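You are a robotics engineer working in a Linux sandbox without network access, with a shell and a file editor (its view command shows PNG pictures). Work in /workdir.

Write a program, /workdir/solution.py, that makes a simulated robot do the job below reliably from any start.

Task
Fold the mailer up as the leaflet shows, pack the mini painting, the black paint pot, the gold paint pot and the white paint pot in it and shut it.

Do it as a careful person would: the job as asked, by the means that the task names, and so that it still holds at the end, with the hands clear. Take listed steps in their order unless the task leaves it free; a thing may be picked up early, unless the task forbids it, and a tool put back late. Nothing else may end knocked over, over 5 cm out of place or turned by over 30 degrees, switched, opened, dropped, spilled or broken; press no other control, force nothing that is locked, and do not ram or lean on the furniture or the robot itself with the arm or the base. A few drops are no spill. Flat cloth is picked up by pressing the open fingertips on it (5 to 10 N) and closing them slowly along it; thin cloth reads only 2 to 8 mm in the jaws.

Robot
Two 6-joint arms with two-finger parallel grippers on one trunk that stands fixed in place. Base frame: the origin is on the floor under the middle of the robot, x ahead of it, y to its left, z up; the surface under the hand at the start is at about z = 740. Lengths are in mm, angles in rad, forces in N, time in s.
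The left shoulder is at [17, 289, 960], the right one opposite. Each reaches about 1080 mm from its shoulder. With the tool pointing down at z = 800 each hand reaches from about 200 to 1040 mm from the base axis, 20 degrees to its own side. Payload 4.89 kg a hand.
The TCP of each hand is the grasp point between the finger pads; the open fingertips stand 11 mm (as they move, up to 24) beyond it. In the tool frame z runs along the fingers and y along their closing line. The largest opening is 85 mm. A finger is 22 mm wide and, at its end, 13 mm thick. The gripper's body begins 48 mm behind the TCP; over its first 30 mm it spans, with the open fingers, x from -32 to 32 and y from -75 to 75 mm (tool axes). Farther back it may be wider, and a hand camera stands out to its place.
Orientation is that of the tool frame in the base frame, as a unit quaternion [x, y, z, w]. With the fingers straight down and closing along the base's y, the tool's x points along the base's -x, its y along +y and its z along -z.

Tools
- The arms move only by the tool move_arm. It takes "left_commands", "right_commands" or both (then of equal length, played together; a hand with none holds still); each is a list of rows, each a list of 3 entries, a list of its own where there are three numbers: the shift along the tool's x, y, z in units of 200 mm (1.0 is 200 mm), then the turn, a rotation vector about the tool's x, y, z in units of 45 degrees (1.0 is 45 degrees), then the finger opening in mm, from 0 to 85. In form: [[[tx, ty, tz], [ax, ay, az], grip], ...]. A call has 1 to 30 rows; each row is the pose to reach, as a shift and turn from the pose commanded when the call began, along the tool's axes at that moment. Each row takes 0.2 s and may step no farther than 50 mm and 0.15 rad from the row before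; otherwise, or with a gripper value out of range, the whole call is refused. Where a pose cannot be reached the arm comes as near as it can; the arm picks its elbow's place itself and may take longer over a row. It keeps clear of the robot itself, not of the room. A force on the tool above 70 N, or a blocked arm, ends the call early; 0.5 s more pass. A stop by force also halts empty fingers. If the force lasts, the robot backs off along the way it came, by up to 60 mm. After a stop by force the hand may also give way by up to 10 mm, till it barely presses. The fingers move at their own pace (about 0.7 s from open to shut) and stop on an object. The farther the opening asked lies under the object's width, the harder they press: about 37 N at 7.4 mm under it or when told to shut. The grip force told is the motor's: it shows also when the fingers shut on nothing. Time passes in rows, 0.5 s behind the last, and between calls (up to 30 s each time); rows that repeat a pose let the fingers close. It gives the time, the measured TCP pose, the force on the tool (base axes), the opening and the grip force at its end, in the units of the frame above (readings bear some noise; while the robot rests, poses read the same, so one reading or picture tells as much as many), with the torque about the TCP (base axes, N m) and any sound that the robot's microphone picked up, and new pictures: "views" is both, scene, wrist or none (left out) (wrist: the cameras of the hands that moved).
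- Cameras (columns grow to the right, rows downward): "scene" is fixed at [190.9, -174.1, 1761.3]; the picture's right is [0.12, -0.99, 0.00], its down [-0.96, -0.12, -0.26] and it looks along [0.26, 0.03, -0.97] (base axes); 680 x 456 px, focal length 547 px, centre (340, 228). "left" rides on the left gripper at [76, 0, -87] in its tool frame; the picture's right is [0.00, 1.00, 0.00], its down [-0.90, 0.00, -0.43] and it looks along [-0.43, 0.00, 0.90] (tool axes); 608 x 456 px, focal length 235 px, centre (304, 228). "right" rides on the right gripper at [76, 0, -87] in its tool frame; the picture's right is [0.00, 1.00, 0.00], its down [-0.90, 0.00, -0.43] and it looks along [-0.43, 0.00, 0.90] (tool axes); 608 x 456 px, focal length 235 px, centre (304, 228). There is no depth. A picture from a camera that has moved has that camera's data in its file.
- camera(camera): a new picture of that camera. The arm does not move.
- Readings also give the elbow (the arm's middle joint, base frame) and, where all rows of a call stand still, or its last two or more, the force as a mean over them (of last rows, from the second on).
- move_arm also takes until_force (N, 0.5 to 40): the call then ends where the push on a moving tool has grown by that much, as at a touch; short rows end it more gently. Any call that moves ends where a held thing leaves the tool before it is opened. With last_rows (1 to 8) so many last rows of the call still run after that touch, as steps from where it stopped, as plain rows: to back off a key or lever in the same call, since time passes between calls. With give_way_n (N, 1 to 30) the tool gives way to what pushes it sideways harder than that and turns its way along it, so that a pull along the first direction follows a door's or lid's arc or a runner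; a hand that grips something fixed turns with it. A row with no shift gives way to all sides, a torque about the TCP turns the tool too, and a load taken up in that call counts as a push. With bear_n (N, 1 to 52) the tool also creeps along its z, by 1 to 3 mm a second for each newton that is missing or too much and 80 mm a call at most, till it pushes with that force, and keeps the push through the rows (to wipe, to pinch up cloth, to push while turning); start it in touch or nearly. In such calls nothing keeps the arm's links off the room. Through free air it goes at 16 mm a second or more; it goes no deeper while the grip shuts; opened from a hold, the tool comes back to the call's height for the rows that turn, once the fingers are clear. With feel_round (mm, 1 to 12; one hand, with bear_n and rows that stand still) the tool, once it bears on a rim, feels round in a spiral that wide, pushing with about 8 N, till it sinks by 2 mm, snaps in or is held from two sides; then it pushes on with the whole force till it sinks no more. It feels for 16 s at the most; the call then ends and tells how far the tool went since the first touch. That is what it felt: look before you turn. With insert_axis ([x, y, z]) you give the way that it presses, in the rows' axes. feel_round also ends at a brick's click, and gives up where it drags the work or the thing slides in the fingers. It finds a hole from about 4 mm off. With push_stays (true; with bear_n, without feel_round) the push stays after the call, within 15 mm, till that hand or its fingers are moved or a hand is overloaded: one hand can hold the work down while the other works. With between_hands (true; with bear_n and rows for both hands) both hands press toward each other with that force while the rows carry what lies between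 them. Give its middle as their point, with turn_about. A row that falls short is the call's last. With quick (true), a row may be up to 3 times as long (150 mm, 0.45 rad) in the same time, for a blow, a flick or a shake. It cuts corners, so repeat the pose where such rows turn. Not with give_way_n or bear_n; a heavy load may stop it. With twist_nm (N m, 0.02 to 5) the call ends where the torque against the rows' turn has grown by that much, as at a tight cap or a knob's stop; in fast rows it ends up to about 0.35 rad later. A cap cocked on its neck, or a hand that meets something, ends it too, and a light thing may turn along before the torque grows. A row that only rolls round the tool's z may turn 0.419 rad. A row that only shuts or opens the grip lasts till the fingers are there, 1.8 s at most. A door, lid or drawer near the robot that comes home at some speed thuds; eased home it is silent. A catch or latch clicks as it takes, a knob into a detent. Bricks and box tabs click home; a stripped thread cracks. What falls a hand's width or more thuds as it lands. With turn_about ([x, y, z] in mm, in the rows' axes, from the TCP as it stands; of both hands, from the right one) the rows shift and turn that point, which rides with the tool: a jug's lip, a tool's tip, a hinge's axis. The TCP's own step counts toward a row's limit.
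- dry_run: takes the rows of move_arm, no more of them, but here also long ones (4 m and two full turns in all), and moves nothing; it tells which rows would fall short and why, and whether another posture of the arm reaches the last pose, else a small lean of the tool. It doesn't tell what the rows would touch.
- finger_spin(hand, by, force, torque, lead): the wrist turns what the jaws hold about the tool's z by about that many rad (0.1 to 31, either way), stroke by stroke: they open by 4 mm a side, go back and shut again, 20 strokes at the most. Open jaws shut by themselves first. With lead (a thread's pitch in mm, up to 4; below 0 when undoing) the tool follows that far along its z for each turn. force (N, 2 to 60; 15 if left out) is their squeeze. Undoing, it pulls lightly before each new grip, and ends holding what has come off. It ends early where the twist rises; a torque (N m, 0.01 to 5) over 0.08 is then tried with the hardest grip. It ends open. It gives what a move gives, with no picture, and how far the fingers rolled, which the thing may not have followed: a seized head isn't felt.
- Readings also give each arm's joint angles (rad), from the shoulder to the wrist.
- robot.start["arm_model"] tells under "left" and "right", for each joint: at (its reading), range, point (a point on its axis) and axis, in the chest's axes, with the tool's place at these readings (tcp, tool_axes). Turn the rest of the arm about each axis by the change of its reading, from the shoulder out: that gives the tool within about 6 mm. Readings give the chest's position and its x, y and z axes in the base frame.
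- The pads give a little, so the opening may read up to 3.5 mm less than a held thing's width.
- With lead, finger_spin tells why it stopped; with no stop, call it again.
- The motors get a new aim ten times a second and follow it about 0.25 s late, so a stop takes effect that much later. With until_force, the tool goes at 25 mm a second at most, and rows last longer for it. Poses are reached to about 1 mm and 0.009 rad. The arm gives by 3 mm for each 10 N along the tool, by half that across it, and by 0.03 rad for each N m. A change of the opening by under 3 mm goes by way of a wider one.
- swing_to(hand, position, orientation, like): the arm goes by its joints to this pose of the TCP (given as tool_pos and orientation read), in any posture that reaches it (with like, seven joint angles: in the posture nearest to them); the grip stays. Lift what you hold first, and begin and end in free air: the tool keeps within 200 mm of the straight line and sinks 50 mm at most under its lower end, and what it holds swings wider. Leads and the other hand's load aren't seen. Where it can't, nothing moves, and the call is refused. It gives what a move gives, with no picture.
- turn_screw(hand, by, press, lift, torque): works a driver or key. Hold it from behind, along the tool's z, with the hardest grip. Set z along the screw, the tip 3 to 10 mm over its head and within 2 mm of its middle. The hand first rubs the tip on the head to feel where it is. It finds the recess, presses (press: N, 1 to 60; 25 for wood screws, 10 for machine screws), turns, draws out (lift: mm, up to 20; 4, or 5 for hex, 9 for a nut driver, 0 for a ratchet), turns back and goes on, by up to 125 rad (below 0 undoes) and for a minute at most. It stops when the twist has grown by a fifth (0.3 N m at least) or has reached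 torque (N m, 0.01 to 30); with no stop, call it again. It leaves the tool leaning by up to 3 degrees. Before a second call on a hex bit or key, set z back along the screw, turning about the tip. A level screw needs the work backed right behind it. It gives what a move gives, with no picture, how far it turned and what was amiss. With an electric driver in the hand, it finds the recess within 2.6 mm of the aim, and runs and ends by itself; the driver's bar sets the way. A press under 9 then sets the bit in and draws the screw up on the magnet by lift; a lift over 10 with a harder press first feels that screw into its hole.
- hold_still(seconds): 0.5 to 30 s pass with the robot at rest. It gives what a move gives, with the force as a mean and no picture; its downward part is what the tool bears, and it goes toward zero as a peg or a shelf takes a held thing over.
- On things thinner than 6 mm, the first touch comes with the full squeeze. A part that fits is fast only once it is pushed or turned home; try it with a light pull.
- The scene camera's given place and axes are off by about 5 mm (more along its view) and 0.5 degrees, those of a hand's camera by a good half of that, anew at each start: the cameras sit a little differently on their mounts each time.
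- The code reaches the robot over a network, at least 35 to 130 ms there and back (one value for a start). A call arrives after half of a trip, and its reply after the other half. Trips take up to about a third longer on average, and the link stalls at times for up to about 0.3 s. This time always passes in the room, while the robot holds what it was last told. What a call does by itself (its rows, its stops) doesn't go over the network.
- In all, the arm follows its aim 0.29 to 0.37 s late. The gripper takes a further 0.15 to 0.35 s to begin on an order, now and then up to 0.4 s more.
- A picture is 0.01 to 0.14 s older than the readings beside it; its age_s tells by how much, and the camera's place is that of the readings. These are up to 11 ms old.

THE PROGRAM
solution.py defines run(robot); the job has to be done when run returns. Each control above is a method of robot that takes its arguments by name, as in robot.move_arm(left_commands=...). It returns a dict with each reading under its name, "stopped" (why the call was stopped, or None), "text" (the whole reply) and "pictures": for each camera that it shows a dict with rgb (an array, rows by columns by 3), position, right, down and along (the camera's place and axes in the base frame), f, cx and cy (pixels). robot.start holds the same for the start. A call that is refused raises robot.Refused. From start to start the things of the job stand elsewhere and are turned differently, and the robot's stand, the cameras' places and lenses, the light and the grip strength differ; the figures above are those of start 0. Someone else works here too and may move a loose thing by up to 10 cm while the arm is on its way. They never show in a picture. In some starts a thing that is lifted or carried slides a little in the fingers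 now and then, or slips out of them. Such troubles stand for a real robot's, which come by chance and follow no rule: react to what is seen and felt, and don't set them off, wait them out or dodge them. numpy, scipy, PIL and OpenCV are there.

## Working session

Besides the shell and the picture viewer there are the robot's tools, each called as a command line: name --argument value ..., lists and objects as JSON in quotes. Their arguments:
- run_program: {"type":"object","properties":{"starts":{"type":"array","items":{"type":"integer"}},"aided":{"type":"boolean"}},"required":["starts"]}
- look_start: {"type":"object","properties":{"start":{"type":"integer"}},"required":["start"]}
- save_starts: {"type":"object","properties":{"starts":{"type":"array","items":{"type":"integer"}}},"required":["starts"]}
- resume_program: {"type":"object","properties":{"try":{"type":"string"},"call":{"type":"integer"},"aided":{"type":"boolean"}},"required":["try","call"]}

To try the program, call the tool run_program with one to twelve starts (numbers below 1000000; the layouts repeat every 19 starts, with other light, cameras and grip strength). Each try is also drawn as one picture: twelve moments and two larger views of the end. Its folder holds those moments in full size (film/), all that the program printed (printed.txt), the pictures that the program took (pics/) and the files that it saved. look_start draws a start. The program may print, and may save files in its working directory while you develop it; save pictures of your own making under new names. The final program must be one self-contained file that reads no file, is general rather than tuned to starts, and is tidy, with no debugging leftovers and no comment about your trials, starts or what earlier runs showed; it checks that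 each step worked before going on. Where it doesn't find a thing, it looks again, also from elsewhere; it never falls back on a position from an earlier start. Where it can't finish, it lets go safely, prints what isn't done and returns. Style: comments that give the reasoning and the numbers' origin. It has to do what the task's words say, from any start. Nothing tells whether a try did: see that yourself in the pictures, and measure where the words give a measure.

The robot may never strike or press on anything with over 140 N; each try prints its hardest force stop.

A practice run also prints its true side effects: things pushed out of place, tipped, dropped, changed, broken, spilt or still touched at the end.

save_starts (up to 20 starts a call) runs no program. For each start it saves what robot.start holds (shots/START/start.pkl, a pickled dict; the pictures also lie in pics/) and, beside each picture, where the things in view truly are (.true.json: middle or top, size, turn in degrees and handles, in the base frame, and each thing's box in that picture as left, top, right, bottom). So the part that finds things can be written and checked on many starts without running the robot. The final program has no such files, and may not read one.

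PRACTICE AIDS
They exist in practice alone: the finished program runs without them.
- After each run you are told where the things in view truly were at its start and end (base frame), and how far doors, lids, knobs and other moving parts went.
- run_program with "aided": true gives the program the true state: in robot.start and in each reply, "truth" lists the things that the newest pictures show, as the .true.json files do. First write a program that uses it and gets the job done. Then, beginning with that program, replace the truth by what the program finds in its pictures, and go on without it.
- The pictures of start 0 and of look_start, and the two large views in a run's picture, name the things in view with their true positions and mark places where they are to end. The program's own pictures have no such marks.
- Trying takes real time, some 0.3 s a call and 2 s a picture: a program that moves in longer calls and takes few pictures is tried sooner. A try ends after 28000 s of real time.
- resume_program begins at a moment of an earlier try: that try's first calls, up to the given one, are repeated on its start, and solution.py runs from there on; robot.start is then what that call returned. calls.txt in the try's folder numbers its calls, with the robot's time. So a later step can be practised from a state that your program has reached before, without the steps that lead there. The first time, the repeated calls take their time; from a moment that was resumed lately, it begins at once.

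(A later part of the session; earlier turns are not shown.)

```bash
cd /workdir && cat src/b_vision.py
```

```text
TABLE = 740.0
CARD = 2.8
MID = CARD / 2
WALL_Y, LID_Y, FLAP_Y = 51.4, 106.5, 206.0
WING_X, EAR_X, SIDE_X, TOP_X, INNER_X = 79.5, 87.2, 90.6, 145.8, 152.6


def cut_out():
    """The flat mailer's panels: name -> (parent, a point of the crease, the crease's axis, outline)."""
    def whole(half):
        return half + [(-x, y) for x, y in half[::-1]]
    notch = [(10.5 * sin(a), 10.5 * cos(a) - 106.3) for a in (15, 45, 70, 90)]
    corner = [(53 + 22 * cos(a), 233.3 + 22 * sin(a)) for a in (0, 30, 60, 90)]
    panels = {"floor": (None, None, None, whole([(SIDE_X, -WALL_Y), (SIDE_X, WALL_Y)])),
              "front": ("floor", (0, -WALL_Y), (-1, 0), whole(notch + [(EAR_X, -106.3), (EAR_X, -WALL_Y)])),
              "back": ("floor", (0, WALL_Y), (1, 0), whole([(EAR_X, WALL_Y), (EAR_X, LID_Y)])),
              "lid": ("back", (0, LID_Y), (1, 0), whole([(WING_X, LID_Y), (WING_X, FLAP_Y)])),
              "flap": ("lid", (0, FLAP_Y), (1, 0), whole([(75, FLAP_Y)] + corner))}
    ear = [(EAR_X, 54.7), (132, 54.7), (135, 58), (135, 88.8), (110, 103), (EAR_X, 104.5)]
    halves = {"front ear": ("front", EAR_X, [(x, -y) for x, y in ear[::-1]]),
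              "back ear": ("back", EAR_X, ear),
              "outer": ("floor", SIDE_X, [(SIDE_X, -52.7), (TOP_X, -52.7), (TOP_X, 52.7), (SIDE_X, 52.7)]),
              "top": ("outer", TOP_X, [(TOP_X, -49), (INNER_X, -49), (INNER_X, 49), (TOP_X, 49)]),
              "inner": ("top", INNER_X, [(INNER_X, -49), (205.5, -45.7), (205.5, -9), (208.5, -8), (208.5, 8),
                                         (205.5, 9), (205.5, 45.7), (INNER_X, 49)]),
              "wing": ("lid", WING_X, [(WING_X, 110), (90, 112), (100, 118.5), (110, 129), (118, 140),
                                       (125.5, 152), (125.5, 184), (WING_X, 200)])}
    for side in (1, -1):
        for name, (parent, crease, outline) in halves.items():
            panels[name, side] = (parent if parent in panels else (parent, side), (side * crease, 0), (0, -side),
                                  [(side * x, y) for x, y in outline[::side]])
    return panels


class Model:
    """The mailer as hinged panels, with points every 5 mm along the panels' edges."""
    CORNER = np.array([-215.0, -115.0])

    def __init__(self):
        self.panels = cut_out()
        self.names = list(self.panels)
        self.parent = np.array([self.names.index(panel[0] or "floor") for panel in self.panels.values()])
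        self.chart = np.full((380, 430), -1, np.int32)
        rows = []
        for index, (*_, outline) in enumerate(self.panels.values()):
            outline = np.array(outline, float)
            cv2.fillPoly(self.chart, [np.rint(outline - self.CORNER).astype(np.int32)], index)
            for first, second in zip(outline, np.roll(outline, -1, 0)):
                length = np.linalg.norm(second - first)
                count = max(1, round(length / 5))
                rows += [[index, *(first + (second - first) * (k + 0.5) / count), *((second - first) / length)]
                         for k in range(count)]
        rows = np.array(rows)
        owner, outward = rows[:, 0].astype(int), rows[:, [4, 3]] * [1, -1]
        beyond = self.panel_at(rows[:, 1:3] + 2 * outward)
        hinged = (beyond >= 0) & ((self.parent[beyond] == owner) | (self.parent[owner] == beyond))
        # A crease shows only as the rim of a face that looks up: the side walls' tops and the shut lid.
        rim = hinged & np.isin(owner, [self.names.index(name) for name in ("lid", ("top", 1), ("top", -1))])
        keep = ~hinged | rim
        self.owner, self.rim = owner[keep], rim[keep]
        self.flat = np.c_[rows[:, 1:3] + RIM * outward * rim[:, None], np.zeros(len(rows))][keep]
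        self.outward = np.c_[outward, np.zeros(len(rows))][keep]

    def panel_at(self, points):
        column, row = np.rint(np.nan_to_num(points - self.CORNER).clip(0, [429, 379])).astype(int).T
        return self.chart[row, column]

    def of(self, *names):
        return np.isin(self.owner, [self.names.index(name) for name in names])

    def family(self, name):
        """Which of the edge points move with this crease."""
        members = {self.names.index(name)}
        for index, parent in enumerate(self.parent):
            if index and parent in members:
                members.add(index)
        return np.isin(self.owner, list(members))

    def shape(self, state):
        """Each panel's turn and shift from the flat chart to the base frame. State: x, y, yaw and the creases."""
        turns, shifts = [turn(UP, state[2])], [np.array([state[0], state[1], TABLE + MID])]
        for angle, parent, (_, point, axis, _) in zip(state[3:], self.parent[1:], list(self.panels.values())[1:]):
            fold, point = turn([*axis, 0], angle), np.array([*point, 0.0])
            turns.append(turns[parent] @ fold)
            shifts.append(shifts[parent] + turns[parent] @ (point - fold @ point))
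        return np.array(turns), np.array(shifts)

    def points(self, shape, faces):
        """The edge points on the inner (1) or outer (-1) face."""
        turns, shifts = shape
        return np.einsum("nij,nj->ni", turns[self.owner], self.flat + np.outer(faces, UP) * MID) + shifts[self.owner]

    def seen_from(self, state, eye):
        """For each edge point: its face toward the eye, its place, its edge's outward normal, and whether it shows."""
        turns, shifts = shape = self.shape(state)
        own = turns[self.owner]
        faces = np.sign(np.einsum("ni,ni->n", own[:, :, 2], eye - shifts[self.owner]))
        points = self.points(shape, faces)
        outward = np.einsum("nij,nj->ni", own, self.outward)
        normal = np.cross(points - eye, np.cross(own[:, :, 2], outward))
        normal *= (np.sign(np.einsum("ni,ni->n", normal, outward)) / np.linalg.norm(normal, axis=1))[:, None]
        shows = ~self.rim | (own[:, 2, 2] < -0.9)
        # What lies tight against other card shows no edge: the ears and inner wall of a rolled side.
        for side in (1, -1):
            if state[3 + CREASES.index(("inner", side))] > 60:
                shows &= ~self.of(("inner", side), ("front ear", side), ("back ear", side))
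        for index, (panel_turn, shift) in enumerate(zip(turns, shifts)):
            start, end = (eye - shift) @ panel_turn, (points - shift) @ panel_turn
            crosses = (start[2] * end[:, 2] < 0) & (self.owner != index)
            share = start[2] / np.where(crosses, start[2] - end[:, 2], 1.0)
            shows &= ~(crosses & (self.panel_at((start + share[:, None] * (end - start))[:, :2]) == index))
        return faces, points, normal, shows, np.abs(own[:, 2, 2]) < 0.8


RIM = 0.7
MODEL = Model()
CREASES = MODEL.names[1:]


class View:
    """A picture with its camera's place. `mount` corrects that place: a shift (mm) and a turn (degrees)."""

    def __init__(self, camera, picture, mount, hands):
        self.camera, self.picture, self.rgb = camera, picture, np.asarray(picture["rgb"], np.float32)
        self.remount(mount)
        grey = cv2.GaussianBlur(self.rgb.mean(axis=2), (0, 0), 0.7)
        # Steps are taken in the logarithm, which light and exposure do not change.
        self.level = np.log(grey + 10)
        self.white = np.percentile(grey, 85)
        dark = cv2.erode((grey < 0.36 * self.white).astype(np.uint8), np.ones((5, 5)))
        for hand, side in product(hands, (1, -1)):
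            corners = product((-PAD_HALF_WIDTH, PAD_HALF_WIDTH), side * (hand.grip / 2 + np.array([0, 8])), (-45, 0))
            finger = hand.tip + np.array(list(corners)) @ hand.axes.T
            if np.all((finger - self.eye) @ self.axes[2] > 20):
                cv2.fillConvexPoly(dark, cv2.convexHull(self.pixels(finger).astype(np.int32)), 1)
        self.free = 1 - cv2.dilate(dark, np.ones((13, 13))).astype(np.float32)
        warmth = np.log((self.rgb[..., 0] + 10) / (self.rgb[..., 2] + 10))
        self.warmth = warmth - np.percentile(warmth[grey > 0.5 * self.white], 20)

    def remount(self, mount):
        axes = np.array([self.picture[key] for key in ("right", "down", "along")], float)
        self.eye = np.array(self.picture["position"], float) + mount[:3] @ axes
        self.axes = Rotation.from_rotvec(np.radians(mount[3:])).as_matrix() @ axes

    def pixels(self, points):
        ray = (points - self.eye) @ self.axes.T
        centre = np.array([self.picture["cx"], self.picture["cy"]]) - 0.5
        return centre + self.picture["f"] * ray[..., :2] / np.maximum(ray[..., 2:], 1e-3)

    @staticmethod
    def sample(image, pixels):
        pixels = np.clip(pixels, -99, 9999).astype(np.float32)
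        return cv2.remap(image, pixels[..., 0], pixels[..., 1], cv2.INTER_LINEAR)

    def usable(self, pixels):
        """Which pixels are in the picture and not on a gripper, which is black."""
        inside = np.all((pixels > 5) & (pixels < np.array(self.level.shape[::-1]) - 6), axis=-1)
        return inside & (self.sample(self.free, pixels[None])[0] > 0.5)

    def steps(self, pixels, normals, reach, shaded):
        """Where along each normal (px) the picture turns darker, and how clearly (0 to 1)."""
        offsets = np.arange(-reach - 1, reach + 1.01, 0.5)
        middle, along = pixels[:, None] + offsets[:, None] * normals[:, None], normals[:, None, ::-1] * [1, -1]
        profile = np.mean([self.sample(self.level, middle + k * along) for k in (-1.2, 0, 1.2)], axis=0)
        drop, offsets = profile[:, :-2] - profile[:, 2:], offsets[1:-1]
        drop = np.where(shaded[:, None], np.maximum(drop, -0.6 * drop), drop)
        before, peak, after = drop[:, :-2], drop[:, 1:-1], drop[:, 2:]
        clarity = np.clip((peak - 0.012) / 0.03, 0, 1) * (peak >= before) * (peak > after)
        merit = (clarity + clarity * np.minimum(peak, 0.15) * 5) * np.exp(-0.5 * (offsets[1:-1] / reach) ** 2)
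        best = np.arange(len(pixels)), merit.argmax(axis=1)
        bend = np.maximum(2 * peak[best] - before[best] - after[best], 1e-6)
        return offsets[1:-1][best[1]] + np.clip(0.25 * (after[best] - before[best]) / bend, -0.3, 0.3), clarity[best]

    def edges(self, state, reach):
        """The model's edge points that show, with their faces, normals, pixels, and the steps found near them."""
        faces, points, normals, shows, standing = MODEL.seen_from(state, self.eye)
        pixels = self.pixels(points)
        normals = (normals @ self.axes.T)[:, :2]
        normals /= np.linalg.norm(normals, axis=1, keepdims=True) + 1e-9
        offsets, clarity = self.steps(pixels, normals, reach, standing)
        return shows & self.usable(pixels), faces, normals, pixels, offsets, clarity

    def plan(self, image, middle, half, height, step):
        """The picture as seen from above on the level plane at `height`: rows along x, columns along y."""
        axis = np.arange(-half, half + step / 2, step)
        grid = np.stack(np.meshgrid(middle[0] + axis, middle[1] + axis, [height], indexing="ij"), -1)[:, :, 0]
        return self.sample(image, self.pixels(grid))


def agreement(views, state, which=True, reach=1.5):
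    """How many of the model's edge points show, and how many of them lie on a step in the pictures."""
    shown = found = 0.0
    for view in views:
        shows, *_, clarity = view.edges(state, reach)
        shown, found = shown + np.sum(shows & which), found + clarity[shows & which].sum()
    return shown, found


def refine(views, state, slack, reaches=(7, 5, 3, 2, 2), mounts=None):
    """Draws the model onto the steps (Gauss-Newton). `slack` is how far each figure may stray from its first value.

    With `mounts`, the cameras' corrections are fitted too, and changed in place.
    """
    cameras, size = list(mounts or ()), len(state)
    first = np.r_[state, np.zeros(6 * len(cameras))]
    slack = np.r_[slack, np.tile([3, 3, 3, 0.3, 0.3, 0.3], len(cameras))]
    values = np.concatenate([state] + [mounts[camera] for camera in cameras])

    def apply(values):
        for k, camera in enumerate(cameras):
            mounts[camera] = values[size + 6 * k:size + 6 * k + 6]
        for view in views if cameras else ():
            view.remount(mounts[view.camera])
        return MODEL.shape(values[:size])
    for reach in reaches:
        apply(values)
        found = [view.edges(values[:size], reach) for view in views]
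        errors = np.concatenate([offsets[shows] for shows, *_, offsets, _ in found])
        weights = np.concatenate([clarity[shows] for shows, *_, clarity in found]) / (1 + (3 * errors / reach) ** 2)
        slopes = []
        for change in np.eye(len(values)) * 0.05:
            shape = apply(values + change)
            slopes.append(np.concatenate([
                np.sum((view.pixels(MODEL.points(shape, faces)) - pixels) * normals, axis=1)[shows] / 0.05
                for view, (shows, faces, normals, pixels, *_) in zip(views, found)]))
        slopes = np.array(slopes)
        values = values + np.linalg.solve(slopes * weights @ slopes.T + np.diag(slack ** -2.0),
                                          slopes @ (weights * errors) + (first - values) / slack ** 2)
    apply(values)
    return values[:size]


def scan(views, state, crease, span):
    """The state with the crease at the angle, within `span` degrees, that the pictures support best."""
    index, moving = 3 + CREASES.index(crease), MODEL.family(crease)

    def bent(angle):
        return np.r_[state[:index], angle, state[index + 1:]]

    def merit(angle):
        total = 2 * np.exp(-((angle - state[index]) / 12) ** 2)
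        for view in views:
            shows, _, _, pixels, _, clarity = view.edges(bent(angle), 1.5)
            # A step that another edge of the mailer explains is no evidence.
            apart = cdist(pixels[shows & moving], pixels[shows & ~moving]).min(axis=1, initial=99) > 3.5
            total += np.sum((clarity[shows & moving] - 0.45) * apart)
        return total
    return bent(max(np.arange(max(-16, state[index] - span), min(116, state[index] + span + 1), 2), key=merit))


def search(views, state, far, spin, count=4):
    """The likeliest places of the mailer within `far` mm and `spin` degrees, from views of the table's plane."""
    step, half = 2.0, far + 330.0
    shifts = np.arange(-far, far + 1, 5.0)
    yaws = state[2] + np.arange(-spin, spin + 1, 3.0)
    merit = np.zeros((len(yaws), len(shifts), len(shifts)), np.float32)
    for view in views:
        level = cv2.GaussianBlur(view.plan(view.level, state, half, TABLE, step), (0, 0), 0.7)
        known = cv2.erode(view.plan(view.free, state, half, TABLE, step), np.ones((5, 5))) > 0.9
        along_x, along_y = np.gradient(level)
        maps = []
        for way in range(0, 360, 30):
            drop, across = -along_x * cos(way) - along_y * sin(way), along_x * sin(way) - along_y * cos(way)
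            clarity = np.clip((drop - 1.5 * np.abs(across) - 0.01) / 0.02, 0, 1) * known
            maps.append(np.where(known, cv2.blur(cv2.dilate(clarity, np.ones((4, 4))), (3, 3)) - 0.35, 0))
        for k, yaw in enumerate(yaws):
            _, points, normals, shows, _ = MODEL.seen_from(np.r_[state[:2], yaw, state[3:]], view.eye)
            chosen = np.flatnonzero(shows & (points[:, 2] < TABLE + 65))[::2]
            for point, normal in zip(points[chosen], normals[chosen]):
                scale = (view.eye[2] - TABLE) / (view.eye[2] - point[2])
                spots = (view.eye + scale * (point - view.eye))[:2, None] - state[:2, None] + scale * shifts
                rows, columns = np.rint((spots + half) / step).astype(int).clip(0, len(level) - 1)
                merit[k] += maps[round(np.degrees(np.arctan2(normal[1], normal[0])) / 30) % 12][rows][:, columns]
    places = []
    for _ in range(count):
        k, row, column = np.unravel_index(merit.argmax(), merit.shape)
        places.append(np.r_[state[0] + shifts[row], state[1] + shifts[column], yaws[k], state[3:]])
        merit[max(k - 2, 0):k + 3, max(row - 2, 0):row + 3, max(column - 2, 0):column + 3] = -np.inf
    return places


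def table_edge(views, before):
    """The x of the table's front edge: the longest line along y that all views put in one place."""
    step, merit = 2.0, 0.0
    middle, half = (before - 420, 50), 400
    for view in views:
        colour = np.log(view.plan(cv2.GaussianBlur(view.rgb, (0, 0), 0.7), middle, half, TABLE, step) + 10)
        along_x, along_y = (np.abs(slope).max(axis=2) for slope in np.gradient(cv2.blur(colour, (7, 1)), axis=(0, 1)))
        known = cv2.erode(view.plan(view.free, middle, half, TABLE, step), np.ones((5, 5))) > 0.9
        line = np.clip((along_x - 2 * along_y - 0.008) / 0.02, 0, 1) * known
        merit += np.sqrt(cv2.dilate(line.astype(np.float32), np.ones((7, 1))).mean(axis=1) * 1.0)
    return middle[0] - half + step * np.argmax(cv2.blur(merit, (1, 5)))


class Good:
    """A thing to pack, known by its top face: `tone` weighs red, green and blue so that the face stands out."""

    def __init__(self, name, size, height, tone, shares):
        self.name, self.size, self.height, self.tone, self.shares = name, size, height, np.float32(tone), shares
        self.width, self.round = size[1], size[0] == size[1]
        self.frame = None

    def outline(self, yaw):
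        """Points round the top face and their outward normals."""
        if self.round:
            normals = np.array([heading(a) for a in range(0, 360, 12)])
            return normals[:, :2] * self.width / 2, normals[:, :2]
        normals = np.repeat([heading(a) for a in range(0, 360, 90)], 7, axis=0)
        points = (normals + normals[:, [1, 0, 2]] * np.tile(np.linspace(-0.85, 0.85, 7), 4)[:, None]) * [*self.size, 0] / 2
        return (points @ turn(UP, yaw).T)[:, :2], (normals @ turn(UP, yaw).T)[:, :2]

    def match(self, view, frame, far, yaws, step, straddle):
        """The best place of the top face within `far` mm of `frame`, and the share of its outline that shows."""
        inner, outer = round(far / step), round(48 / step)
        top, count = frame.origin[2] + self.height, 2 * inner + 1

        def plan(image):
            return view.plan(np.float32(image), frame.origin, (inner + outer) * step, top, step)

        def shifted(image, by):
            row, column = np.rint(np.divide(by, step)).astype(int) + outer
            return image[row:row + count, column:column + count]
        tone = plan(np.log(view.rgb + 10) @ self.tone)
        grey, warmth, inside = plan(view.rgb.mean(axis=2)) / view.white, plan(view.warmth), plan(np.ones_like(view.level))
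        tone[inside < 0.99] = np.nan
        window = (round(0.7 * self.width / step),) * 2
        fits = np.ones((count, count), bool)
        kinds = {"dark": grey < 0.7, "warm": warmth > 0.2, "gold": warmth > 0.5, "pale": (grey > 0.65) & (warmth < 0.15)}
        for kind, share in self.shares.items():
            fits &= shifted(cv2.blur(np.float32(kinds[kind]), window), (0, 0)) >= share
        best = 0.0, frame
        for yaw in yaws:
            steps = [shifted(tone, point - straddle * normal) - shifted(tone, point + straddle * normal)
                     for point, normal in zip(*self.outline(yaw))]
            merit = np.nan_to_num(np.tanh(np.array(steps) / 0.12)).clip(0).mean(axis=0) * fits
            row, column = np.unravel_index(merit.argmax(), merit.shape)
            if merit[row, column] > best[0]:
                best = merit[row, column], Frame(frame.origin + step * np.array([row - inner, column - inner, 0]), yaw)
        return best

    def find(self, views, frame, far):
        """Its frame (the middle of its foot) and the view that shows it best, or None."""
        rough = [self.match(view, frame, far, [0] if self.round else range(0, 180, 6), 2.0, 2.0) + (view,) for view in views]
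        merit, frame, view = max(rough, key=lambda found: found[0])
        if merit < 0.78:
            return None
        return self.match(view, frame, 4, [0] if self.round else frame.yaw + np.arange(-5, 6), 0.5, 1.0)[1], view

    def on_board(self, view, frame):
        """Whether the ground round it is the brown board rather than the grey table."""
        ring = frame.origin + np.array([heading(a) for a in range(0, 360, 10)]) * (np.hypot(*self.size) / 2 + 4)
        pixels = view.pixels(ring)
        usable = view.usable(pixels)
        return np.sum(usable & (view.sample(view.warmth, pixels[None])[0] > 0.17)) >= 0.3 * usable.sum()


def make_goods():
    """The shares are the least parts of a top face that are dark, golden and pale."""
    return [Good("mini painting", (50, 70), 17, (0.4, 0.3, 0.3), {"warm": 0.06, "pale": 0.15}),
            Good("black paint pot", (40, 40), 23, (-0.3, -0.3, -0.3), {"dark": 0.6}),
            Good("gold paint pot", (40, 40), 23, (1, 0, -1), {"gold": 0.6}),
            Good("white paint pot", (40, 40), 23, (0, 0, 1), {"pale": 0.7})]
```

```bash
cd /workdir && cat src/c_handling.py
```

```text
WALL_H, FLAP_LEN, SIDE_LEN = 55.5, 48.0, 114.6
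HAND_OF = {1: "right", -1: "left"}
SIDE_OF = {"right": 1, "left": -1}
RIGHT_SHOULDER = np.array([17.0, -289.0])
CLEAR = 221.0
TRIES = 3
CAMERAS = (*HANDS, "scene")


def mirror(side, deg):
    """A heading meant for the mailer's right side (side 1), as it is on the given side."""
    return deg if side > 0 else 180 - deg


class Handling:
    def __init__(self, robot):
        self.robot, self.arms = robot, Arms(robot)
        self.mounts = {camera: np.zeros(6) for camera in CAMERAS}
        self.box = None
        self.folds = dict.fromkeys(CREASES, 0.0)
        self.holds = set()

    def move(self, ways, **options):
        return self.arms.move({hand: [self.box.place(pose) for pose in poses] for hand, poses in ways.items()}, **options)

    def go(self, hand, *poses, **options):
        return self.move({hand: poses}, **options)

    def pose_of(self, hand):
        return self.box.view(self.arms.sent[hand])

    def force(self, hand):
        return self.arms.force(hand) @ self.box.axes

    @property
    def headroom(self):
        return CLEAR if self.folds["back"] > 20 else 100.0

    def fly(self, height, **goals):
        """Takes hands to goals in the base frame: up to `height`, across and down. High hands stay above the lid."""
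        arms = self.arms
        arms.move({hand: arms.over(hand, goal, max(TABLE + height, min(TABLE + self.headroom, arms.sent[hand].tip[2])))
                   for hand, goal in goals.items()}, rest=2)
        for hand in goals:
            arms.settle(hand)

    def bring(self, height, **goals):
        self.fly(height, **{hand: self.box.place(goal) for hand, goal in goals.items()})

    def views(self, *cameras):
        hands = [self.arms.measured(hand) for hand in HANDS]
        return [View(camera, self.robot.camera(camera=camera)["pictures"][camera], self.mounts[camera], hands)
                for camera in cameras]

    @property
    def state(self):
        return np.r_[self.box.origin[:2], self.box.yaw, [self.folds[crease] for crease in CREASES]]

    def believe(self, state):
        self.box = Frame([*state[:2], TABLE], wrap(state[2]))
        self.folds = dict(zip(CREASES, state[3:]))

    @staticmethod
    def fit(views, state, unsure=()):
        """The state drawn onto the pictures, and the share of its edges that they bear out."""
        def slack():
            return np.r_[5, 5, 2, np.where(np.abs(state[3:]) > 5, 3.0, 1.0)]
        state = refine(views, state, slack())
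        for crease in unsure:
            state = scan(views, state, crease, 130)
        if unsure:
            state = refine(views, state, slack(), (4, 3, 2))
        shown, found = agreement(views, state, reach=2)
        return state, found / max(shown, 60)

    def see(self, views, unsure=(), far=130, spin=45):
        """Finds the mailer where it should be, or else within `far` mm and `spin` degrees of there."""
        state, share = self.fit(views, self.state, unsure)
        if share < 0.72:
            fits = [self.fit(views, place, unsure) for place in search(views, self.state, far, spin)]
            state, share = max([(state, share)] + fits, key=lambda fit: fit[1])
        if share > 0.55:
            self.believe(state)
        return share > 0.55

    def lookout(self, hand, aside=140.0, back=40.0):
        side = SIDE_OF[hand]
        return tips_at(self.box.origin + [-back, -side * aside, CLEAR], aim(180 + side * 50), 85)

    def look(self, unsure=()):
        """Looks at the mailer with the free hands; if they don't find it, from farther off."""
        free = [hand for hand in HANDS if hand not in self.holds]
        for aside, back, cameras, far in ((140, 40, HANDS, 130), (210, 70, CAMERAS, 250)):
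            self.fly(self.headroom, **{hand: self.lookout(hand, aside, back) for hand in free})
            if self.see(self.views(*cameras), unsure, far):
                return
        raise Trouble("the mailer is not to be seen")

    def in_place(self):
        """A glance from wherever the hands are: is the mailer still where it was? It may have been moved."""
        state, share = self.fit(self.views(*HANDS), self.state)
        shift, spin = self.box.offset(Frame([*state[:2], TABLE], state[2]))
        if share > 0.55 and (shift > 3.5 or spin > 1.5):
            self.believe(state)
        return share > 0.55 and shift < 8

    def arrive(self, height, **goals):
        for _ in range(TRIES):
            self.bring(height, **{hand: goal.raised(max(0.0, height - goal.tip[2])) for hand, goal in goals.items()})
            if self.in_place():
                self.move({hand: [goal] for hand, goal in goals.items()}, rest=1)
                return
            self.look()
        raise Trouble("the mailer does not stay in its place")

    def press(self, hand, touch, newtons, brace=(0.0, 0.0)):
        """Presses on the card and leans `brace` (N, the mailer's axes) against the other hand's push to come."""
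        arms, wanted = self.arms, newtons * UP - [*brace, 0.0]
        self.go(hand, touch.raised(-newtons / 3.4), step=8, rest=2)
        for _ in range(4):
            force = self.force(hand)
            if np.abs(force - wanted).max() < 3.5:
                return
            sunk = max(1.0, arms.measured(hand).at[2] - arms.sent[hand].at[2])
            stiffness = np.array([3.0, 3.0, np.clip(force[2] / sunk, 2.0, 3.5)])
            self.go(hand, self.pose_of(hand).shifted(np.clip((force - wanted) / stiffness, -9, 9)), step=8, rest=2)
        if self.force(hand)[2] < 0.7 * newtons:
            raise Trouble("the mailer is not under the holding hand")

    def let_go(self, hand):
        arms = self.arms
        self.holds.discard(hand)
        arms.grip(hand, 30)
        arms.go(hand, arms.sent[hand].shifted(-60 * arms.sent[hand].axes[:, 2]), step=25)

    def withdraw(self):
        """Both hands let go and back off along their fingers, whatever they were at."""
        arms = self.arms
        for hand in HANDS:
            pose = arms.sent[hand]
            try:
                if pose.grip < arms.gap(hand) - 1.5 or hand in self.holds:
                    arms.grip(hand, min(85, max(30, arms.gap(hand) + 8)))
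                if pose.tip[2] < TABLE + CLEAR - 10:
                    arms.go(hand, arms.sent[hand].shifted(20 * UP - 60 * pose.axes[:, 2]), step=20)
            except Trouble as trouble:
                print(f"The {hand} hand cannot back off: {trouble}")
        self.holds.clear()

    def repeat(self, failure, step, least=()):
        """Does a step until it goes through and each crease in `least` is seen bent at least that far."""
        for _ in range(TRIES):
            try:
                step()
                if not least:
                    return
            except Trouble as trouble:
                print(f"Setback: {trouble}")
                self.withdraw()
            self.look(least)
            if least and all(self.folds[crease] >= angle for crease, angle in least.items()):
                return
        raise Trouble(failure)

    def survey(self):
        """Finds the flat mailer and the table's edge, and corrects the cameras' places on the mailer's outline."""
        for shift in (0, 150):
            self.fly(290, left=Pose([520 + shift, 340, 1040], aim(110), 85), right=Pose([520 + shift, -240, 1040], aim(250), 85))
            views = self.views(*CAMERAS)
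            fits = [self.fit(views, place) for place in search(views, np.r_[620, 180, 0, np.zeros(len(CREASES))], 300, 180)]
            state, share = max(fits, key=lambda fit: fit[1])
            if share > 0.45:
                break
        else:
            raise Trouble("the flat mailer is not to be seen")
        self.believe(np.r_[state[:3], np.zeros(len(CREASES))])
        self.choose_places(table_edge(views, state[0]))
        return views

    def choose_places(self, edge):
        self.edge = edge
        x = max(550.0, edge + 165)
        self.flat_place = Frame([x, min(280.0, np.sqrt(848 ** 2 - (x - 17) ** 2) - 267), TABLE], 0)
        x = max(500.0, edge + 100)
        self.work_place = Frame([x, min(335.0, np.sqrt(858 ** 2 - (x - 17) ** 2) - 289), TABLE], -90)

    def calibrate(self):
        for _ in range(TRIES):
            views = []
            for headings in ((90, 120), (240, 270), (130, 230)):
                self.fly(CLEAR, **{hand: Pose(self.lookout(hand, 150).at, aim(camera), 85) for hand, camera in zip(HANDS, headings)})
                views += self.views(*HANDS)
            if not self.see(views[-2:]):
                self.look()
                continue
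            mounts = {hand: np.zeros(6) for hand in HANDS}
            state = refine(views, self.state, np.r_[20, 20, 10, np.full(len(CREASES), 0.3)], (7, 5, 4, 3, 2, 2, 2), mounts)
            if all(found > 0.75 * shown for shown, found in (agreement([view], state) for view in views)):
                self.mounts.update(mounts)
                self.believe(state)
                return
        raise Trouble("the cameras do not agree on the mailer's outline")

    def route(self, goal):
        """The mailer's frames on its way to `goal`: away from the leaflet and the goods, round, and on."""
        start, spin = self.box, wrap(goal.yaw - self.box.yaw)
        if abs(spin) < 25:
            return [Frame(goal.origin, start.yaw + spin)]
        room = [np.clip(start.origin[0], self.flat_place.origin[0] - 80, self.flat_place.origin[0] - 40), max(start.origin[1], 320.0), TABLE]
        turns = np.linspace(0, spin, 2 + int(abs(spin) / 15))
        return [Frame(room, start.yaw + part) for part in turns] + [Frame(goal.origin, start.yaw + spin)]

    def on_front(self, side, angle, grip=0.0):
        """The pose that grips the front wall toward one end, with the wall at `angle`."""
        axes = turn([1, 0, 0], 90 - angle) @ aim(mirror(side, 0), 15 if self.folds["back"] > 20 else 0)
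        return tips_at([side * 55, -WALL_Y - 22 * cos(angle), MID + 22 * sin(angle)], axes, grip, gap=CARD)

    @staticmethod
    def on_side(side, grip=0.0):
        """The pose that grips a rolled side wall."""
        return tips_at([side * EAR_X, -3, 12], aim(-90, 12), grip, gap=9)

    def steady(self, side):
        """Has that side's hand hold the mailer, by its side wall if that is rolled, and the other hand free."""
        hand, other = HAND_OF[side], HAND_OF[-side]
        if other in self.holds:
            self.let_go(other)
            self.look()
        if hand in self.holds:
            return
        self.fly(CLEAR, **{other: self.lookout(other, 240)})
        rolled = self.folds["inner", side] > 60
        grasp = self.on_side(side, 32) if rolled else self.on_front(side, self.folds["front"], 36)
        above = grasp.shifted((-65 if rolled else -50) * grasp.axes[:, 2])
        self.arrive(100, **{hand: above.shifted([side * 55, -20, 28])})
        self.go(hand, above, rest=1)
        self.go(hand, grasp, step=20, rest=1)
        self.arms.grip(hand, 0)
        self.holds.add(hand)
        if abs(self.arms.gap(hand) - (9 if rolled else CARD)) > (3 if rolled else 1.8):
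            raise Trouble("the wall is not in the fingers")

    def carry(self, goal, keep_hold):
        """Slides the mailer by its front wall, with the left hand."""
        self.steady(-1)
        self.fly(CLEAR, right=self.lookout("right", 330))
        held, way = self.pose_of("left"), self.route(goal)
        try:
            self.arms.go("left", *[frame.place(held) for frame in way], step=30, rest=2, carrying=True)
        finally:
            hand = self.arms.sent["left"]
            axes = hand.axes @ held.axes.T
            self.box = Frame([*(hand.at - axes @ held.at)[:2], TABLE], np.degrees(np.arctan2(axes[1, 0], axes[0, 0])))
        if not keep_hold:
            self.let_go("left")
        self.look()
        shift, spin = self.box.offset(goal)
        if shift > 20 or spin > 6:
            raise Trouble("the mailer did not follow the hand")
```

```bash
cd /workdir && cat src/d_fold.py
```

```text
def holder(x, y, toward, lean, grip=0.0):
    """The pose, leaning over its camera, whose fingertips' lowest edge just touches the card at x, y."""
    return tips_at([x, y, CARD], aim(toward, lean), grip, spot=(PAD_HALF_WIDTH, 0.0))


class Crease:
    """Poses of the shut fingers outside a crease at `hinge`, whose panel points to the heading `out`."""

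    def __init__(self, hinge, out):
        self.hinge, self.out = np.array([*hinge, 0.0]), out

    def __call__(self, u, z, lean=0.0):
        """Their inner tip edge is u from the crease and z above the table."""
        return tips_at(self.hinge + u * heading(self.out) + z * UP, aim(self.out, lean), spot=(-PAD_HALF_WIDTH, 0.0))

    def behind(self, angle, r, lean=0.0):
        return self(r * cos(angle) + MID * sin(angle), MID + r * sin(angle) - MID * cos(angle), lean)

    def rising(self, length, lean=0.0):
        return [self((length - 4) * cos(a) + MID * sin(a), max(3.0, length * sin(a) - 11), lean * np.clip((a - 20) / 45, 0, 1))
                for a in range(14, 87, 6)]


class Folding(Handling):
    def lift_edge(self, hand, at, length, push=17.0):
        r = u = length - push / 2.0
        self.go(hand, at(length + 8, -1.4), step=8, rest=1)
        for _ in range(4):
            self.go(hand, at(u, -1.4), step=5, rest=2)
            force = self.force(hand) @ heading(at.out)
            if abs(force - push) < push / 5:
                break
            u = np.clip(u - np.clip((push - force) / 2.2, -4, 4), r - 7, r + 7)
        shift = u - r
        self.go(hand, *[at(shift + r * cos(a), (r + 2) * sin(a)) for a in (3, 6, 10, 14, 19, 24, 30, 36, 43)], step=length / 7)
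        self.go(hand, at(shift + length * 0.98, length * 0.35), at(shift + length + 3, max(3.0, length * 0.25 - 11)), step=15)

    def raise_front(self):
        touch, at = holder(-30, 26, np.clip(90 - self.box.yaw, 90, 180), 33), Crease((28, -WALL_Y), -90)
        self.arrive(100, left=touch.raised(15), right=at(WALL_H + 8, 15))
        self.press("left", touch, 40, (0, -7))
        if self.folds["front"] < 12:
            self.lift_edge("right", at, WALL_H)
        lean = np.clip((np.linalg.norm(self.box.origin[:2] - RIGHT_SHOULDER) - 820) / 4, 0, 24)
        self.go("right", *at.rising(WALL_H, lean), *[at.behind(a, 42, lean) for a in np.linspace(90, 151, 8)], step=9, rest=3)
        self.arms.wait(8)
        self.go("right", *[at.behind(a, 42, lean) for a in (135, 118, 100)], at(22, 45, lean), at(25, 90, lean), step=20)
        self.go("left", touch.raised(20), touch.shifted(20 * UP - 110 * touch.axes[:, 2]))
        self.folds["front"] = 83

    def raise_flap(self):
        touch, at = holder(0, 135, -90, 33, 85), Crease((0, FLAP_Y), 90)
        self.arrive(100, right=touch.raised(15), left=at(FLAP_LEN + 8, 15))
        self.press("right", touch, 38, (0, 7))
        if self.folds["flap"] < 12:
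            self.lift_edge("left", at, FLAP_LEN)
        self.go("left", *at.rising(FLAP_LEN), at.behind(90, 35), at.behind(100, 35), step=9, rest=2)
        self.go("left", at(56, 35), step=25)
        self.go("right", touch.raised(20), touch.shifted(20 * UP - 90 * touch.axes[:, 2]))
        self.folds["flap"] = 48

    def raise_back(self):
        touch, at, reach = holder(-143, -15, 180, 21), Crease((-55, WALL_Y), 90), FLAP_Y - WALL_Y
        self.arrive(100, right=touch.raised(15), left=at(reach + 50, 18, 15))
        self.press("right", touch, 30)
        if self.folds["back"] < 15:
            def on_flap(a):
                return at((reach + 2) * cos(a) - 17 * sin(a), MID + (reach + 2) * sin(a) + 17 * cos(a), 15)
            self.go("left", on_flap(0), step=10, rest=2)
            self.go("left", *[on_flap(a) for a in range(5, 61, 5)], step=15, rest=2)
            self.go("left", *[on_flap(a) for a in (50, 40, 30)], at(reach + 15, 85, 25), at(reach + 10, 25, 33), step=30)

        def behind(a):
            return at.behind(a, np.interp(a, [75, 115], [135, 44]), np.interp(a, [100, 140], [33, 10]))
        under = [at(reach * cos(a) - 10, MID + reach * sin(a) - 17, 33) for a in range(15, 61, 9)]
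        self.go("left", *under, behind(67), behind(75), step=25, rest=2)
        self.go("left", *[behind(a) for a in np.linspace(81, 155, 11)], step=18, rest=3)
        self.arms.wait(8)
        self.go("left", *[at.behind(a, 44, lean) for a, lean in ((135, 15), (120, 22), (105, 28))],
                at(25, 45, 33), at(100, 80, 20), step=25)
        self.go("right", touch.shifted([-10, 0, 30]), touch.shifted([-20, -100, 100]))
        self.folds.update({"back": 87, "lid": 3, ("back ear", 1): -8, ("back ear", -1): -8})

    def tuck_ear(self, side, end):
        hand = HAND_OF[side]

        def at(angle, off=0.0):
            along, out = heading(mirror(side, -end * angle)), heading(mirror(side, end * (90 - angle)))
            if end > 0:
                axes = aim(mirror(side, -np.clip(angle, 0, 90)), np.interp(angle, [40, 120], [35, 22]))
            else:
                axes = turn([0, side, 0], np.interp(angle, [95, 155], [29, 5])) @ aim(-90, np.interp(angle, [95, 155], [3, 9]))
            half = PAD_HALF_WIDTH * abs(axes[:, 0] @ out) + PAD_THICKNESS * abs(axes[:, 1] @ out)
            radius = np.interp(angle, [40, 80], [41, 35]) if end > 0 else 35
            return tips_at([side * EAR_X, end * WALL_Y, 13 if end > 0 else 25] + radius * along + (MID + half + off) * out, axes)
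        self.bring(90, **{hand: at(-25, 8).shifted([side * 40, 0, 0])})
        self.go(hand, at(-25, 8), *[at(a) for a in range(-20, 171, 10)], step=15, rest=3)
        self.arms.wait(5)
        self.go(hand, *[at(a) for a in (150, 135, 120, 105, 90)], at(85, 12), step=20)

    def tuck_ears(self, side):
        self.steady(-side)
        for end, ear in ((1, ("back ear", side)), (-1, ("front ear", side))):
            if self.folds[ear] < 80:
                self.tuck_ear(side, end)
                self.folds[ear] = 98

    def square_back(self, side):
        hand = HAND_OF[side]

        def at(x, y):
            return tips_at([side * x, y, 110], aim(mirror(side, 0), 8))
        self.bring(110, **{hand: at(190, 110)})
        self.go(hand, at(108, 110))
        self.go(hand, at(108, WALL_Y + PAD_THICKNESS - 2), step=12, rest=2)
        self.go(hand, at(108, 85), at(190, 85))
        self.folds["back"] = 88

    def lift_side(self, side):
        hand, other = HAND_OF[side], HAND_OF[-side]
        self.steady(-side)
        if self.folds["inner", -side] > 60:
            pivot = SIDE_X + MID
        else:
            pivot = SIDE_X + SIDE_LEN
            self.square_back(side)
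        at, held = Crease((side * SIDE_X, -20), mirror(side, 0)), self.pose_of(other)
        tilt = np.degrees(np.arcsin(38 / (pivot + SIDE_X + SIDE_LEN)))
        self.bring(90, **{hand: at(SIDE_LEN + 15, 15, 33)})
        self.go(other, held.swung(np.array([-side * pivot, 0, 0]), [0, -side, 0], tilt), step=8, rest=1)
        self.go(hand, at(SIDE_LEN - 14, 15, 33), step=15, rest=1)
        under = [at(SIDE_LEN * cos(a) - 10, MID + SIDE_LEN * sin(a) - 17, 33) for a in range(19, 61, 7)]
        self.move({other: [held], hand: under[:1]}, step=6)
        self.go(hand, *under[1:], at.behind(66, 100, 33), at.behind(78, 100, 22), at.behind(90, 100, 10), step=15, rest=3)
        self.go(hand, at.behind(70, 100, 20), at(SIDE_LEN, 85, 20))
        self.folds.update({("outer", side): 42, ("top", side): 1, ("inner", side): 1})

    def roll_in(self, side):
        hand = HAND_OF[side]
        self.steady(-side)
        if self.folds["inner", -side] < 60:
            self.go(HAND_OF[-side], self.on_front(-side, 89))

        def pusher(x, z, y=-14.0, gap=43.0):
            """The pose with the inner finger's back at x and its tip at z."""
            return tips_at([side * x, y, z], aim(-90, 12), gap, spot=(0, side * (PAD_THICKNESS + gap / 2)))
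        self.bring(140, **{hand: pusher(SIDE_X + SIDE_LEN + 5, 50)})
        self.go(hand, *[pusher(SIDE_X + SIDE_LEN * cos(a) + MID, SIDE_LEN * sin(a) - 14) for a in range(34, 91, 8)], step=18)
        self.go(hand, *[pusher(EAR_X + 44 * cos(a) + 3 * sin(a), 57 + 44 * sin(a) - 2 * cos(a)) for a in range(100, 181, 10)], step=12)
        self.go(hand, pusher(43, 38, -8), pusher(43, 19, -3), step=8, rest=1)
        for gap, z in ((32, 16), (21, 16), (14, 14), (9, 12)):
            self.go(hand, pusher(SIDE_X + MID + 1 - gap - PAD_THICKNESS, z, -3, gap), rest=1)
        self.go(hand, self.on_side(side), rest=2)
        self.holds.add(hand)
        if not 7 < self.arms.gap(hand) < 12:
            self.folds.update({("outer", side): 54, ("top", side): 54, ("inner", side): 54})
            raise Trouble("the inner wall did not come down beside the outer one")
        self.folds.update({"front": 89, "back": 87})
        self.folds.update({(name, side): 90 for name in ("front ear", "back ear", "outer", "top", "inner")})

    def seat_tabs(self):
        for hand in sorted(self.holds, reverse=True):
            self.let_go(hand)
        on = {HAND_OF[side]: tips_at([side * 86, -5, TOP], aim(-90, 8), spot=(PAD_HALF_WIDTH, 0.0)) for side in (1, -1)}
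        self.arrive(100, **{hand: pose.raised(12) for hand, pose in on.items()})
        self.move({hand: [pose.raised(-8)] for hand, pose in on.items()}, step=6, rest=5)
        self.move({hand: [pose.raised(30)] for hand, pose in on.items()})

    def fold_tray(self):
        self.repeat("the front wall does not stand", self.raise_front, {"front": 72})
        self.repeat("the mailer does not slide", partial(self.carry, self.flat_place, keep_hold=False))
        self.repeat("the tuck flap does not bend", self.raise_flap, {"flap": 32})
        self.repeat("the back wall does not stand", self.raise_back, {"back": 78})
        self.repeat("the mailer does not slide", partial(self.carry, self.work_place, keep_hold=True))
        for side in (1, -1):
            self.repeat("the ears do not stay in", partial(self.tuck_ears, side), {("back ear", side): 80, ("front ear", side): 80})
        for side in (-1, 1):
            self.repeat("a side wall does not rise", partial(self.lift_side, side), {("outer", side): 28})
            self.repeat("an inner wall does not go down", partial(self.roll_in, side))
        self.repeat("the tabs do not lock", self.seat_tabs, {("outer", 1): 82, ("outer", -1): 82})
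```

```bash
cd /workdir && cat src/e_pack.py src/f_shut.py
```

```text
TOP = 58.0
BOARD = TABLE + 6
FLOOR = TABLE + CARD
FINGER = 13.0


def reach_in(x, y, z, lean, grip=0.0, gap=None):
    """The fingertips at x, y, z in the mailer. Higher up the hand leans more, to pass the flap that hangs over."""
    return tips_at([x, y, z], aim(-90, lean + np.interp(z, [18, 33], [0, 11])), grip, gap)


class Berth:
    """How a good gets to its place: the hand's lean, the grip's depth, where it goes down, is let go and ends."""

    def __init__(self, good, lean, depth, way, end):
        self.good, self.lean, self.depth, self.way, self.end = good, lean, depth, way, end

    def grasp(self, camera, grip):
        good = self.good
        return tips_at(good.frame.origin + (good.height - self.depth) * UP, aim(camera, self.lean), grip, good.width)

    def held(self, x, y, z, grip=0.0):
        """The hand's pose with the middle of the good's foot at x, y, z in the mailer."""
        return reach_in(x, y, z + self.good.height - self.depth, self.lean, grip, self.good.width)


class Packing(Folding):
    def __init__(self, robot):
        super().__init__(robot)
        self.goods = painting, black, gold, white = make_goods()
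        self.berths = [Berth(painting, 6, 10, [(-8, -18)], -37.5),
                       Berth(black, 22, 12, [(18, 25), (18, 28.5), (-20, 28.5)], -42),
                       Berth(gold, 22, 12, [(20, 24), (20, 28)], 20),
                       Berth(white, 6, 9, [(27, -21)], 27)]

    def inside(self, frame):
        return np.all(np.abs(self.box.local(frame.origin)[:2]) < (80, 48)) and self.folds["inner", 1] > 60

    def spot(self, good, views, near, far):
        """Where the pictures show a good within `far` mm of the frame `near`, on whatever it stands on; or None."""
        found = good.find(views, near, far)
        if found is None:
            return None
        frame, view = found
        ground = FLOOR if self.inside(frame) else BOARD if good.on_board(view, frame) else TABLE
        if abs(ground - frame.origin[2]) > 0.1:
            found = good.find([view], Frame([*frame.origin[:2], ground], 0), 14)
        return found and found[0]

    def spot_all(self, views):
        for good in self.goods:
            good.frame = self.spot(good, views, Frame([620, -150, BOARD], 0), 380)

    def hunt(self, good):
        """Looks for a good where it was last, in the mailer, and then over the table from several places."""
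        if good.frame is not None and not self.inside(good.frame):
            for camera in (180, 240):
                near = good.frame.origin
                self.fly(110, right=tips_at(near + 20 * heading(camera) + 170 * UP, aim(camera), 85))
                frame = self.spot(good, self.views("right"), good.frame, 130)
                if frame is not None:
                    good.frame = frame
                    return
        if self.look_in(good):
            return
        for x, y, camera in ((170, 60, 230), (150, -140, 250), (260, -200, 180)):
            self.fly(CLEAR, right=Pose([self.edge + x, y, 1040], aim(camera), 85))
            good.frame = self.spot(good, self.views("right", "scene"), Frame([self.edge + 250, 0, BOARD], 0), 420)
            if good.frame is not None:
                return
        raise Trouble(f"the {good.name} is not to be seen")

    def look_in(self, good):
        """Looks into the mailer; tells whether the good lies there."""
        for x in (10, 45):
            self.bring(130, right=tips_at([x, -45, 130], aim(-90), 85))
            views = self.views(*HANDS)
            self.see(views)
            frame = self.spot(good, views, Frame(self.box.world([0, 0, CARD]), 0), 66)
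            if frame is not None and self.inside(frame):
                good.frame = frame
                return True
        return False

    def grasp_heading(self, good):
        if self.inside(good.frame):
            return self.box.yaw - 90
        if not good.round:
            return 180 + wrap(good.frame.yaw - 180, 180)
        others = [other.frame.origin for other in self.goods if other is not good and other.frame is not None]

        def merit(camera):
            fingers = good.frame.origin + np.outer([40, -40], heading(camera + 90))
            wrist = np.linalg.norm((good.frame.origin + 110 * heading(camera))[:2] - RIGHT_SHOULDER)
            return cdist(fingers, np.reshape(others, (-1, 3))).min(initial=60) - abs(camera - 180) / 20 + min(0, wrist - 290)
        return max(range(120, 241, 15), key=merit)

    def pick(self, berth):
        arms, good = self.arms, berth.good
        for _ in range(TRIES):
            self.hunt(good)
            opening = min(85, good.width + (10 if self.inside(good.frame) else 18))
            grasp = berth.grasp(self.grasp_heading(good), opening)
            self.fly(110, right=grasp.raised(55))
            frame = self.spot(good, self.views("right"), good.frame, 30)
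            if frame is not None and frame.offset(good.frame)[0] < 7:
                break
        else:
            raise Trouble(f"the {good.name} does not stay in its place")
        arms.go("right", grasp.raised(22), rest=1)
        if arms.go("right", grasp, step=5, until_force=8):
            raise Trouble(f"the fingers landed on something beside the {good.name}")
        arms.grip("right", 0)
        if abs(arms.gap("right") - good.width) > 4:
            raise Trouble(f"the {good.name} is not in the fingers")

    def put_in(self, berth):
        arms, good, (x, y) = self.arms, berth.good, berth.way[0]
        if self.inside(good.frame):
            self.go("right", self.pose_of("right").raised(28), step=15, carrying=True)
        else:
            self.go("right", self.pose_of("right").raised(32), berth.held(190, -10, 40), step=30, rest=1, carrying=True)
            if not self.see(self.views(*HANDS)):
                raise Trouble("the mailer is not to be seen")
            self.go("right", berth.held(170, -10, 72), berth.held(x, min(y, 0), 72), step=30, carrying=True)
        self.go("right", berth.held(x, y, 31), step=14, rest=1, carrying=True)
        self.go("right", berth.held(x, y, 20), berth.held(x, y, CARD + 1.2), step=5, until_force=8, carrying=True)
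        height = self.pose_of("right").at[2] - berth.held(x, y, 0).at[2]
        if height > 12:
            raise Trouble(f"the {good.name} does not reach the mailer's floor")
        self.go("right", *[berth.held(*point, height) for point in berth.way], step=6, rest=1, carrying=True)
        arms.grip("right", good.width + 4)
        self.go("right", *[berth.held(*berth.way[-1], z, good.width + 4) for z in (8, 20, 31)], step=12)
        self.go("right", reach_in(10, -25, 85, 6, good.width + 4))

    def set_down(self, good):
        """After a setback: lowers what the hand still holds onto what is below, and notes where the good is."""
        arms = self.arms
        if arms.sent["right"].grip == 0 and arms.gap("right") > 30:
            pose = arms.sent["right"]
            arms.go("right", pose.raised(TABLE + 8 - pose.tip[2]), step=10, until_force=6)
        good.frame = Frame([*arms.sent["right"].tip[:2], BOARD], 0)

    def nudge(self, berth):
        """Pushes a good along the mailer's floor to its end, with shut fingers."""
        good = berth.good
        x, y, _ = self.box.local(good.frame.origin)
        behind = np.sign(x - berth.end) * (good.width / 2 + FINGER)

        def at(x, z):
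            return reach_in(x, np.clip(y, -25, 29), z, np.interp(y, [-18, 20], [6, 22]))
        start, end = x + behind * 1.12, berth.end + behind
        self.go("right", reach_in(10, -25, 85, 6), at(start, 38), rest=2)
        if self.go("right", at(start, 30), at(start, 12), step=6, until_force=8):
            raise Trouble(f"there is no room for the fingers beside the {good.name}")
        self.go("right", at(end, 12), step=10, rest=1)
        self.go("right", at(end + behind / 8, 14), at(end + behind / 8, 38), reach_in(10, -25, 85, 6))

    def astray(self, berth):
        """How far a good is from its end, along the mailer and across it."""
        return np.abs(self.box.local(berth.good.frame.origin)[:2] - [berth.end, berth.way[-1][1]])

    def pack(self, berth):
        good = berth.good
        self.fly(CLEAR, left=self.lookout("left", 220))
        if good.frame is None or not self.inside(good.frame) or not self.look_in(good) or self.astray(berth)[1] > 8:
            try:
                self.pick(berth)
                self.put_in(berth)
            except Trouble:
                self.set_down(good)
                raise
            good.frame = Frame(self.box.world([*berth.way[-1], CARD]), 0)
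        for _ in range(TRIES):
            if not self.look_in(good):
                raise Trouble(f"the {good.name} is not in the mailer")
            if self.astray(berth)[0] < 4.5:
                break
            self.nudge(berth)
        self.bring(130, right=tips_at([200, -45, 130], aim(-90), 85))

    def pack_all(self):
        for berth in self.berths:
            self.repeat(f"the {berth.good.name} is not packed", partial(self.pack, berth))
        self.look()


LID_LEN = FLAP_Y - LID_Y
SINK = 3.5
HINGE_Z = MID + LID_Y - WALL_Y


def on_lid(angle, s, lean, gap):
    """The rear finger's edge on the lid's outside, s from the flap's crease."""
    def way(deg):
        return np.array([0.0, -sin(deg), cos(deg)])
    point = [-10.0, WALL_Y, HINGE_Z] + (LID_LEN - s) * way(angle) + (MID - SINK) * way(angle - 90)
    return tips_at(point, aim(180, lean, -90), gap, spot=(0.0, gap / 2))


def astride(angle, flap, s, gap=56.0):
    """The front finger's edge on the flap, s from its crease, and the rear finger's on the lid."""
    along, under = s * cos(flap) + MID * sin(flap), s * sin(flap) - MID * cos(flap) + MID - SINK
    slant = np.degrees(np.arcsin(under / gap))
    return on_lid(angle, gap * cos(slant) - along, angle + slant - 90, gap)


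class Shutting(Packing):
    def fold_wing(self, side):
        hand, other = HAND_OF[side], HAND_OF[-side]

        def at(x, y, gap=46.0):
            """The front finger's inner edge at x, y from the wing's crease."""
            return tips_at([side * (WING_X + x), WALL_Y + y, 112], aim(mirror(side, 0), 50), gap, spot=(0.0, side * gap / 2))
        grasp = tips_at([side * 10, -WALL_Y, 34], aim(mirror(-side, 0), 15), 26, gap=CARD)
        above = grasp.shifted(-40 * grasp.axes[:, 2])
        way_in = [above.shifted([-side * 190, -45, 20]), above.shifted([0, -25, 5]), above]
        self.arrive(110, **{other: way_in[0], hand: at(110, -40)})
        self.go(other, *way_in[1:], rest=1)
        self.go(other, grasp, step=20, rest=1)
        self.arms.grip(other, 0)
        if abs(self.arms.gap(other) - CARD) > 1.8:
            raise Trouble("the front wall is not in the fingers")
        self.go(hand, at(110, 40), at(36, 40), rest=1)
        self.go(hand, at(36, 18), at(38, 5), at(38, -8), at(34, -20), at(22, -27), at(10, -29), step=10)
        self.go(hand, at(-3, -33), at(-13, -31), step=8, rest=1)
        self.go(hand, at(-22, -24, 34), at(-28, -17, 22), at(-30, -13, 18), step=6, rest=3)
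        self.arms.wait(5)
        self.go(hand, at(-15, -31), at(0, -36), at(110, -40), step=25)
        self.arms.grip(other, 24)
        self.go(other, *way_in[::-1], step=30)
        self.folds.update({("wing", side): 92, "flap": 42})

    def shut(self):
        touch = tips_at([SIDE_X + MID, -12, TOP + MID], aim(0, 25), 50, spot=(-3.0, 0.0))
        self.arrive(130, right=touch.shifted([60, 0, 20]))
        self.go("right", touch.raised(15), rest=1)
        self.press("right", touch, 25, (-4, 0))
        self.bring(205, left=on_lid(-8, 17, -20, 85).shifted([0, 6, 0]))
        self.go("left", *[on_lid(a, 17, -20 - a / 10, 85) for a in range(-4, 53, 7)], step=12, rest=1)
        self.go("left", on_lid(52, 18, -24, 56), step=6, rest=2)
        for flap in (40, 55, 70, 85, 100, 110, 118):
            self.go("left", astride(52, flap, 38), step=6, rest=1)
        for angle, flap, s in ((58, 116, 36), (64, 113, 32), (70, 109, 26), (76, 104, 17), (82, 100, 8)):
            self.go("left", astride(angle, flap, s), step=5, rest=1)
        self.go("left", on_lid(84, 57, -3, 68), on_lid(85, 57, -8, 85), step=6, rest=2)
        self.go("left", on_lid(91, 57, -10, 85), step=4, rest=4)
        self.go("left", self.pose_of("left").raised(12), step=4)
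        self.go("left", self.pose_of("left").raised(80), step=20)
        self.go("right", touch.raised(40))
        self.folds.update({"lid": 90, "back": 90, "flap": 89})

    def press_home(self):
        touch = tips_at([0, -26, TOP], aim(180))
        self.arrive(100, left=touch.raised(22))
        self.go("left", touch.raised(-6), step=3, until_force=10)
        self.arms.wait(3)
        self.go("left", self.pose_of("left").raised(12), step=4)

    def close(self):
        for side in (1, -1):
            self.repeat("a wing does not stay in", partial(self.fold_wing, side), {("wing", side): 80})
        self.repeat("the flap does not go in", self.shut, {"lid": 76})
        self.repeat("the lid does not stay shut", self.press_home, {"lid": 86})


def run(robot):
    job = Shutting(robot)
    try:
        job.spot_all(job.survey())
        job.calibrate()
        job.fold_tray()
        job.pack_all()
        job.close()
        print("The mailer is folded, packed and shut.")
    except (Trouble, robot.Refused) as trouble:
        job.withdraw()
        print(f"Not done: {trouble}.")
```

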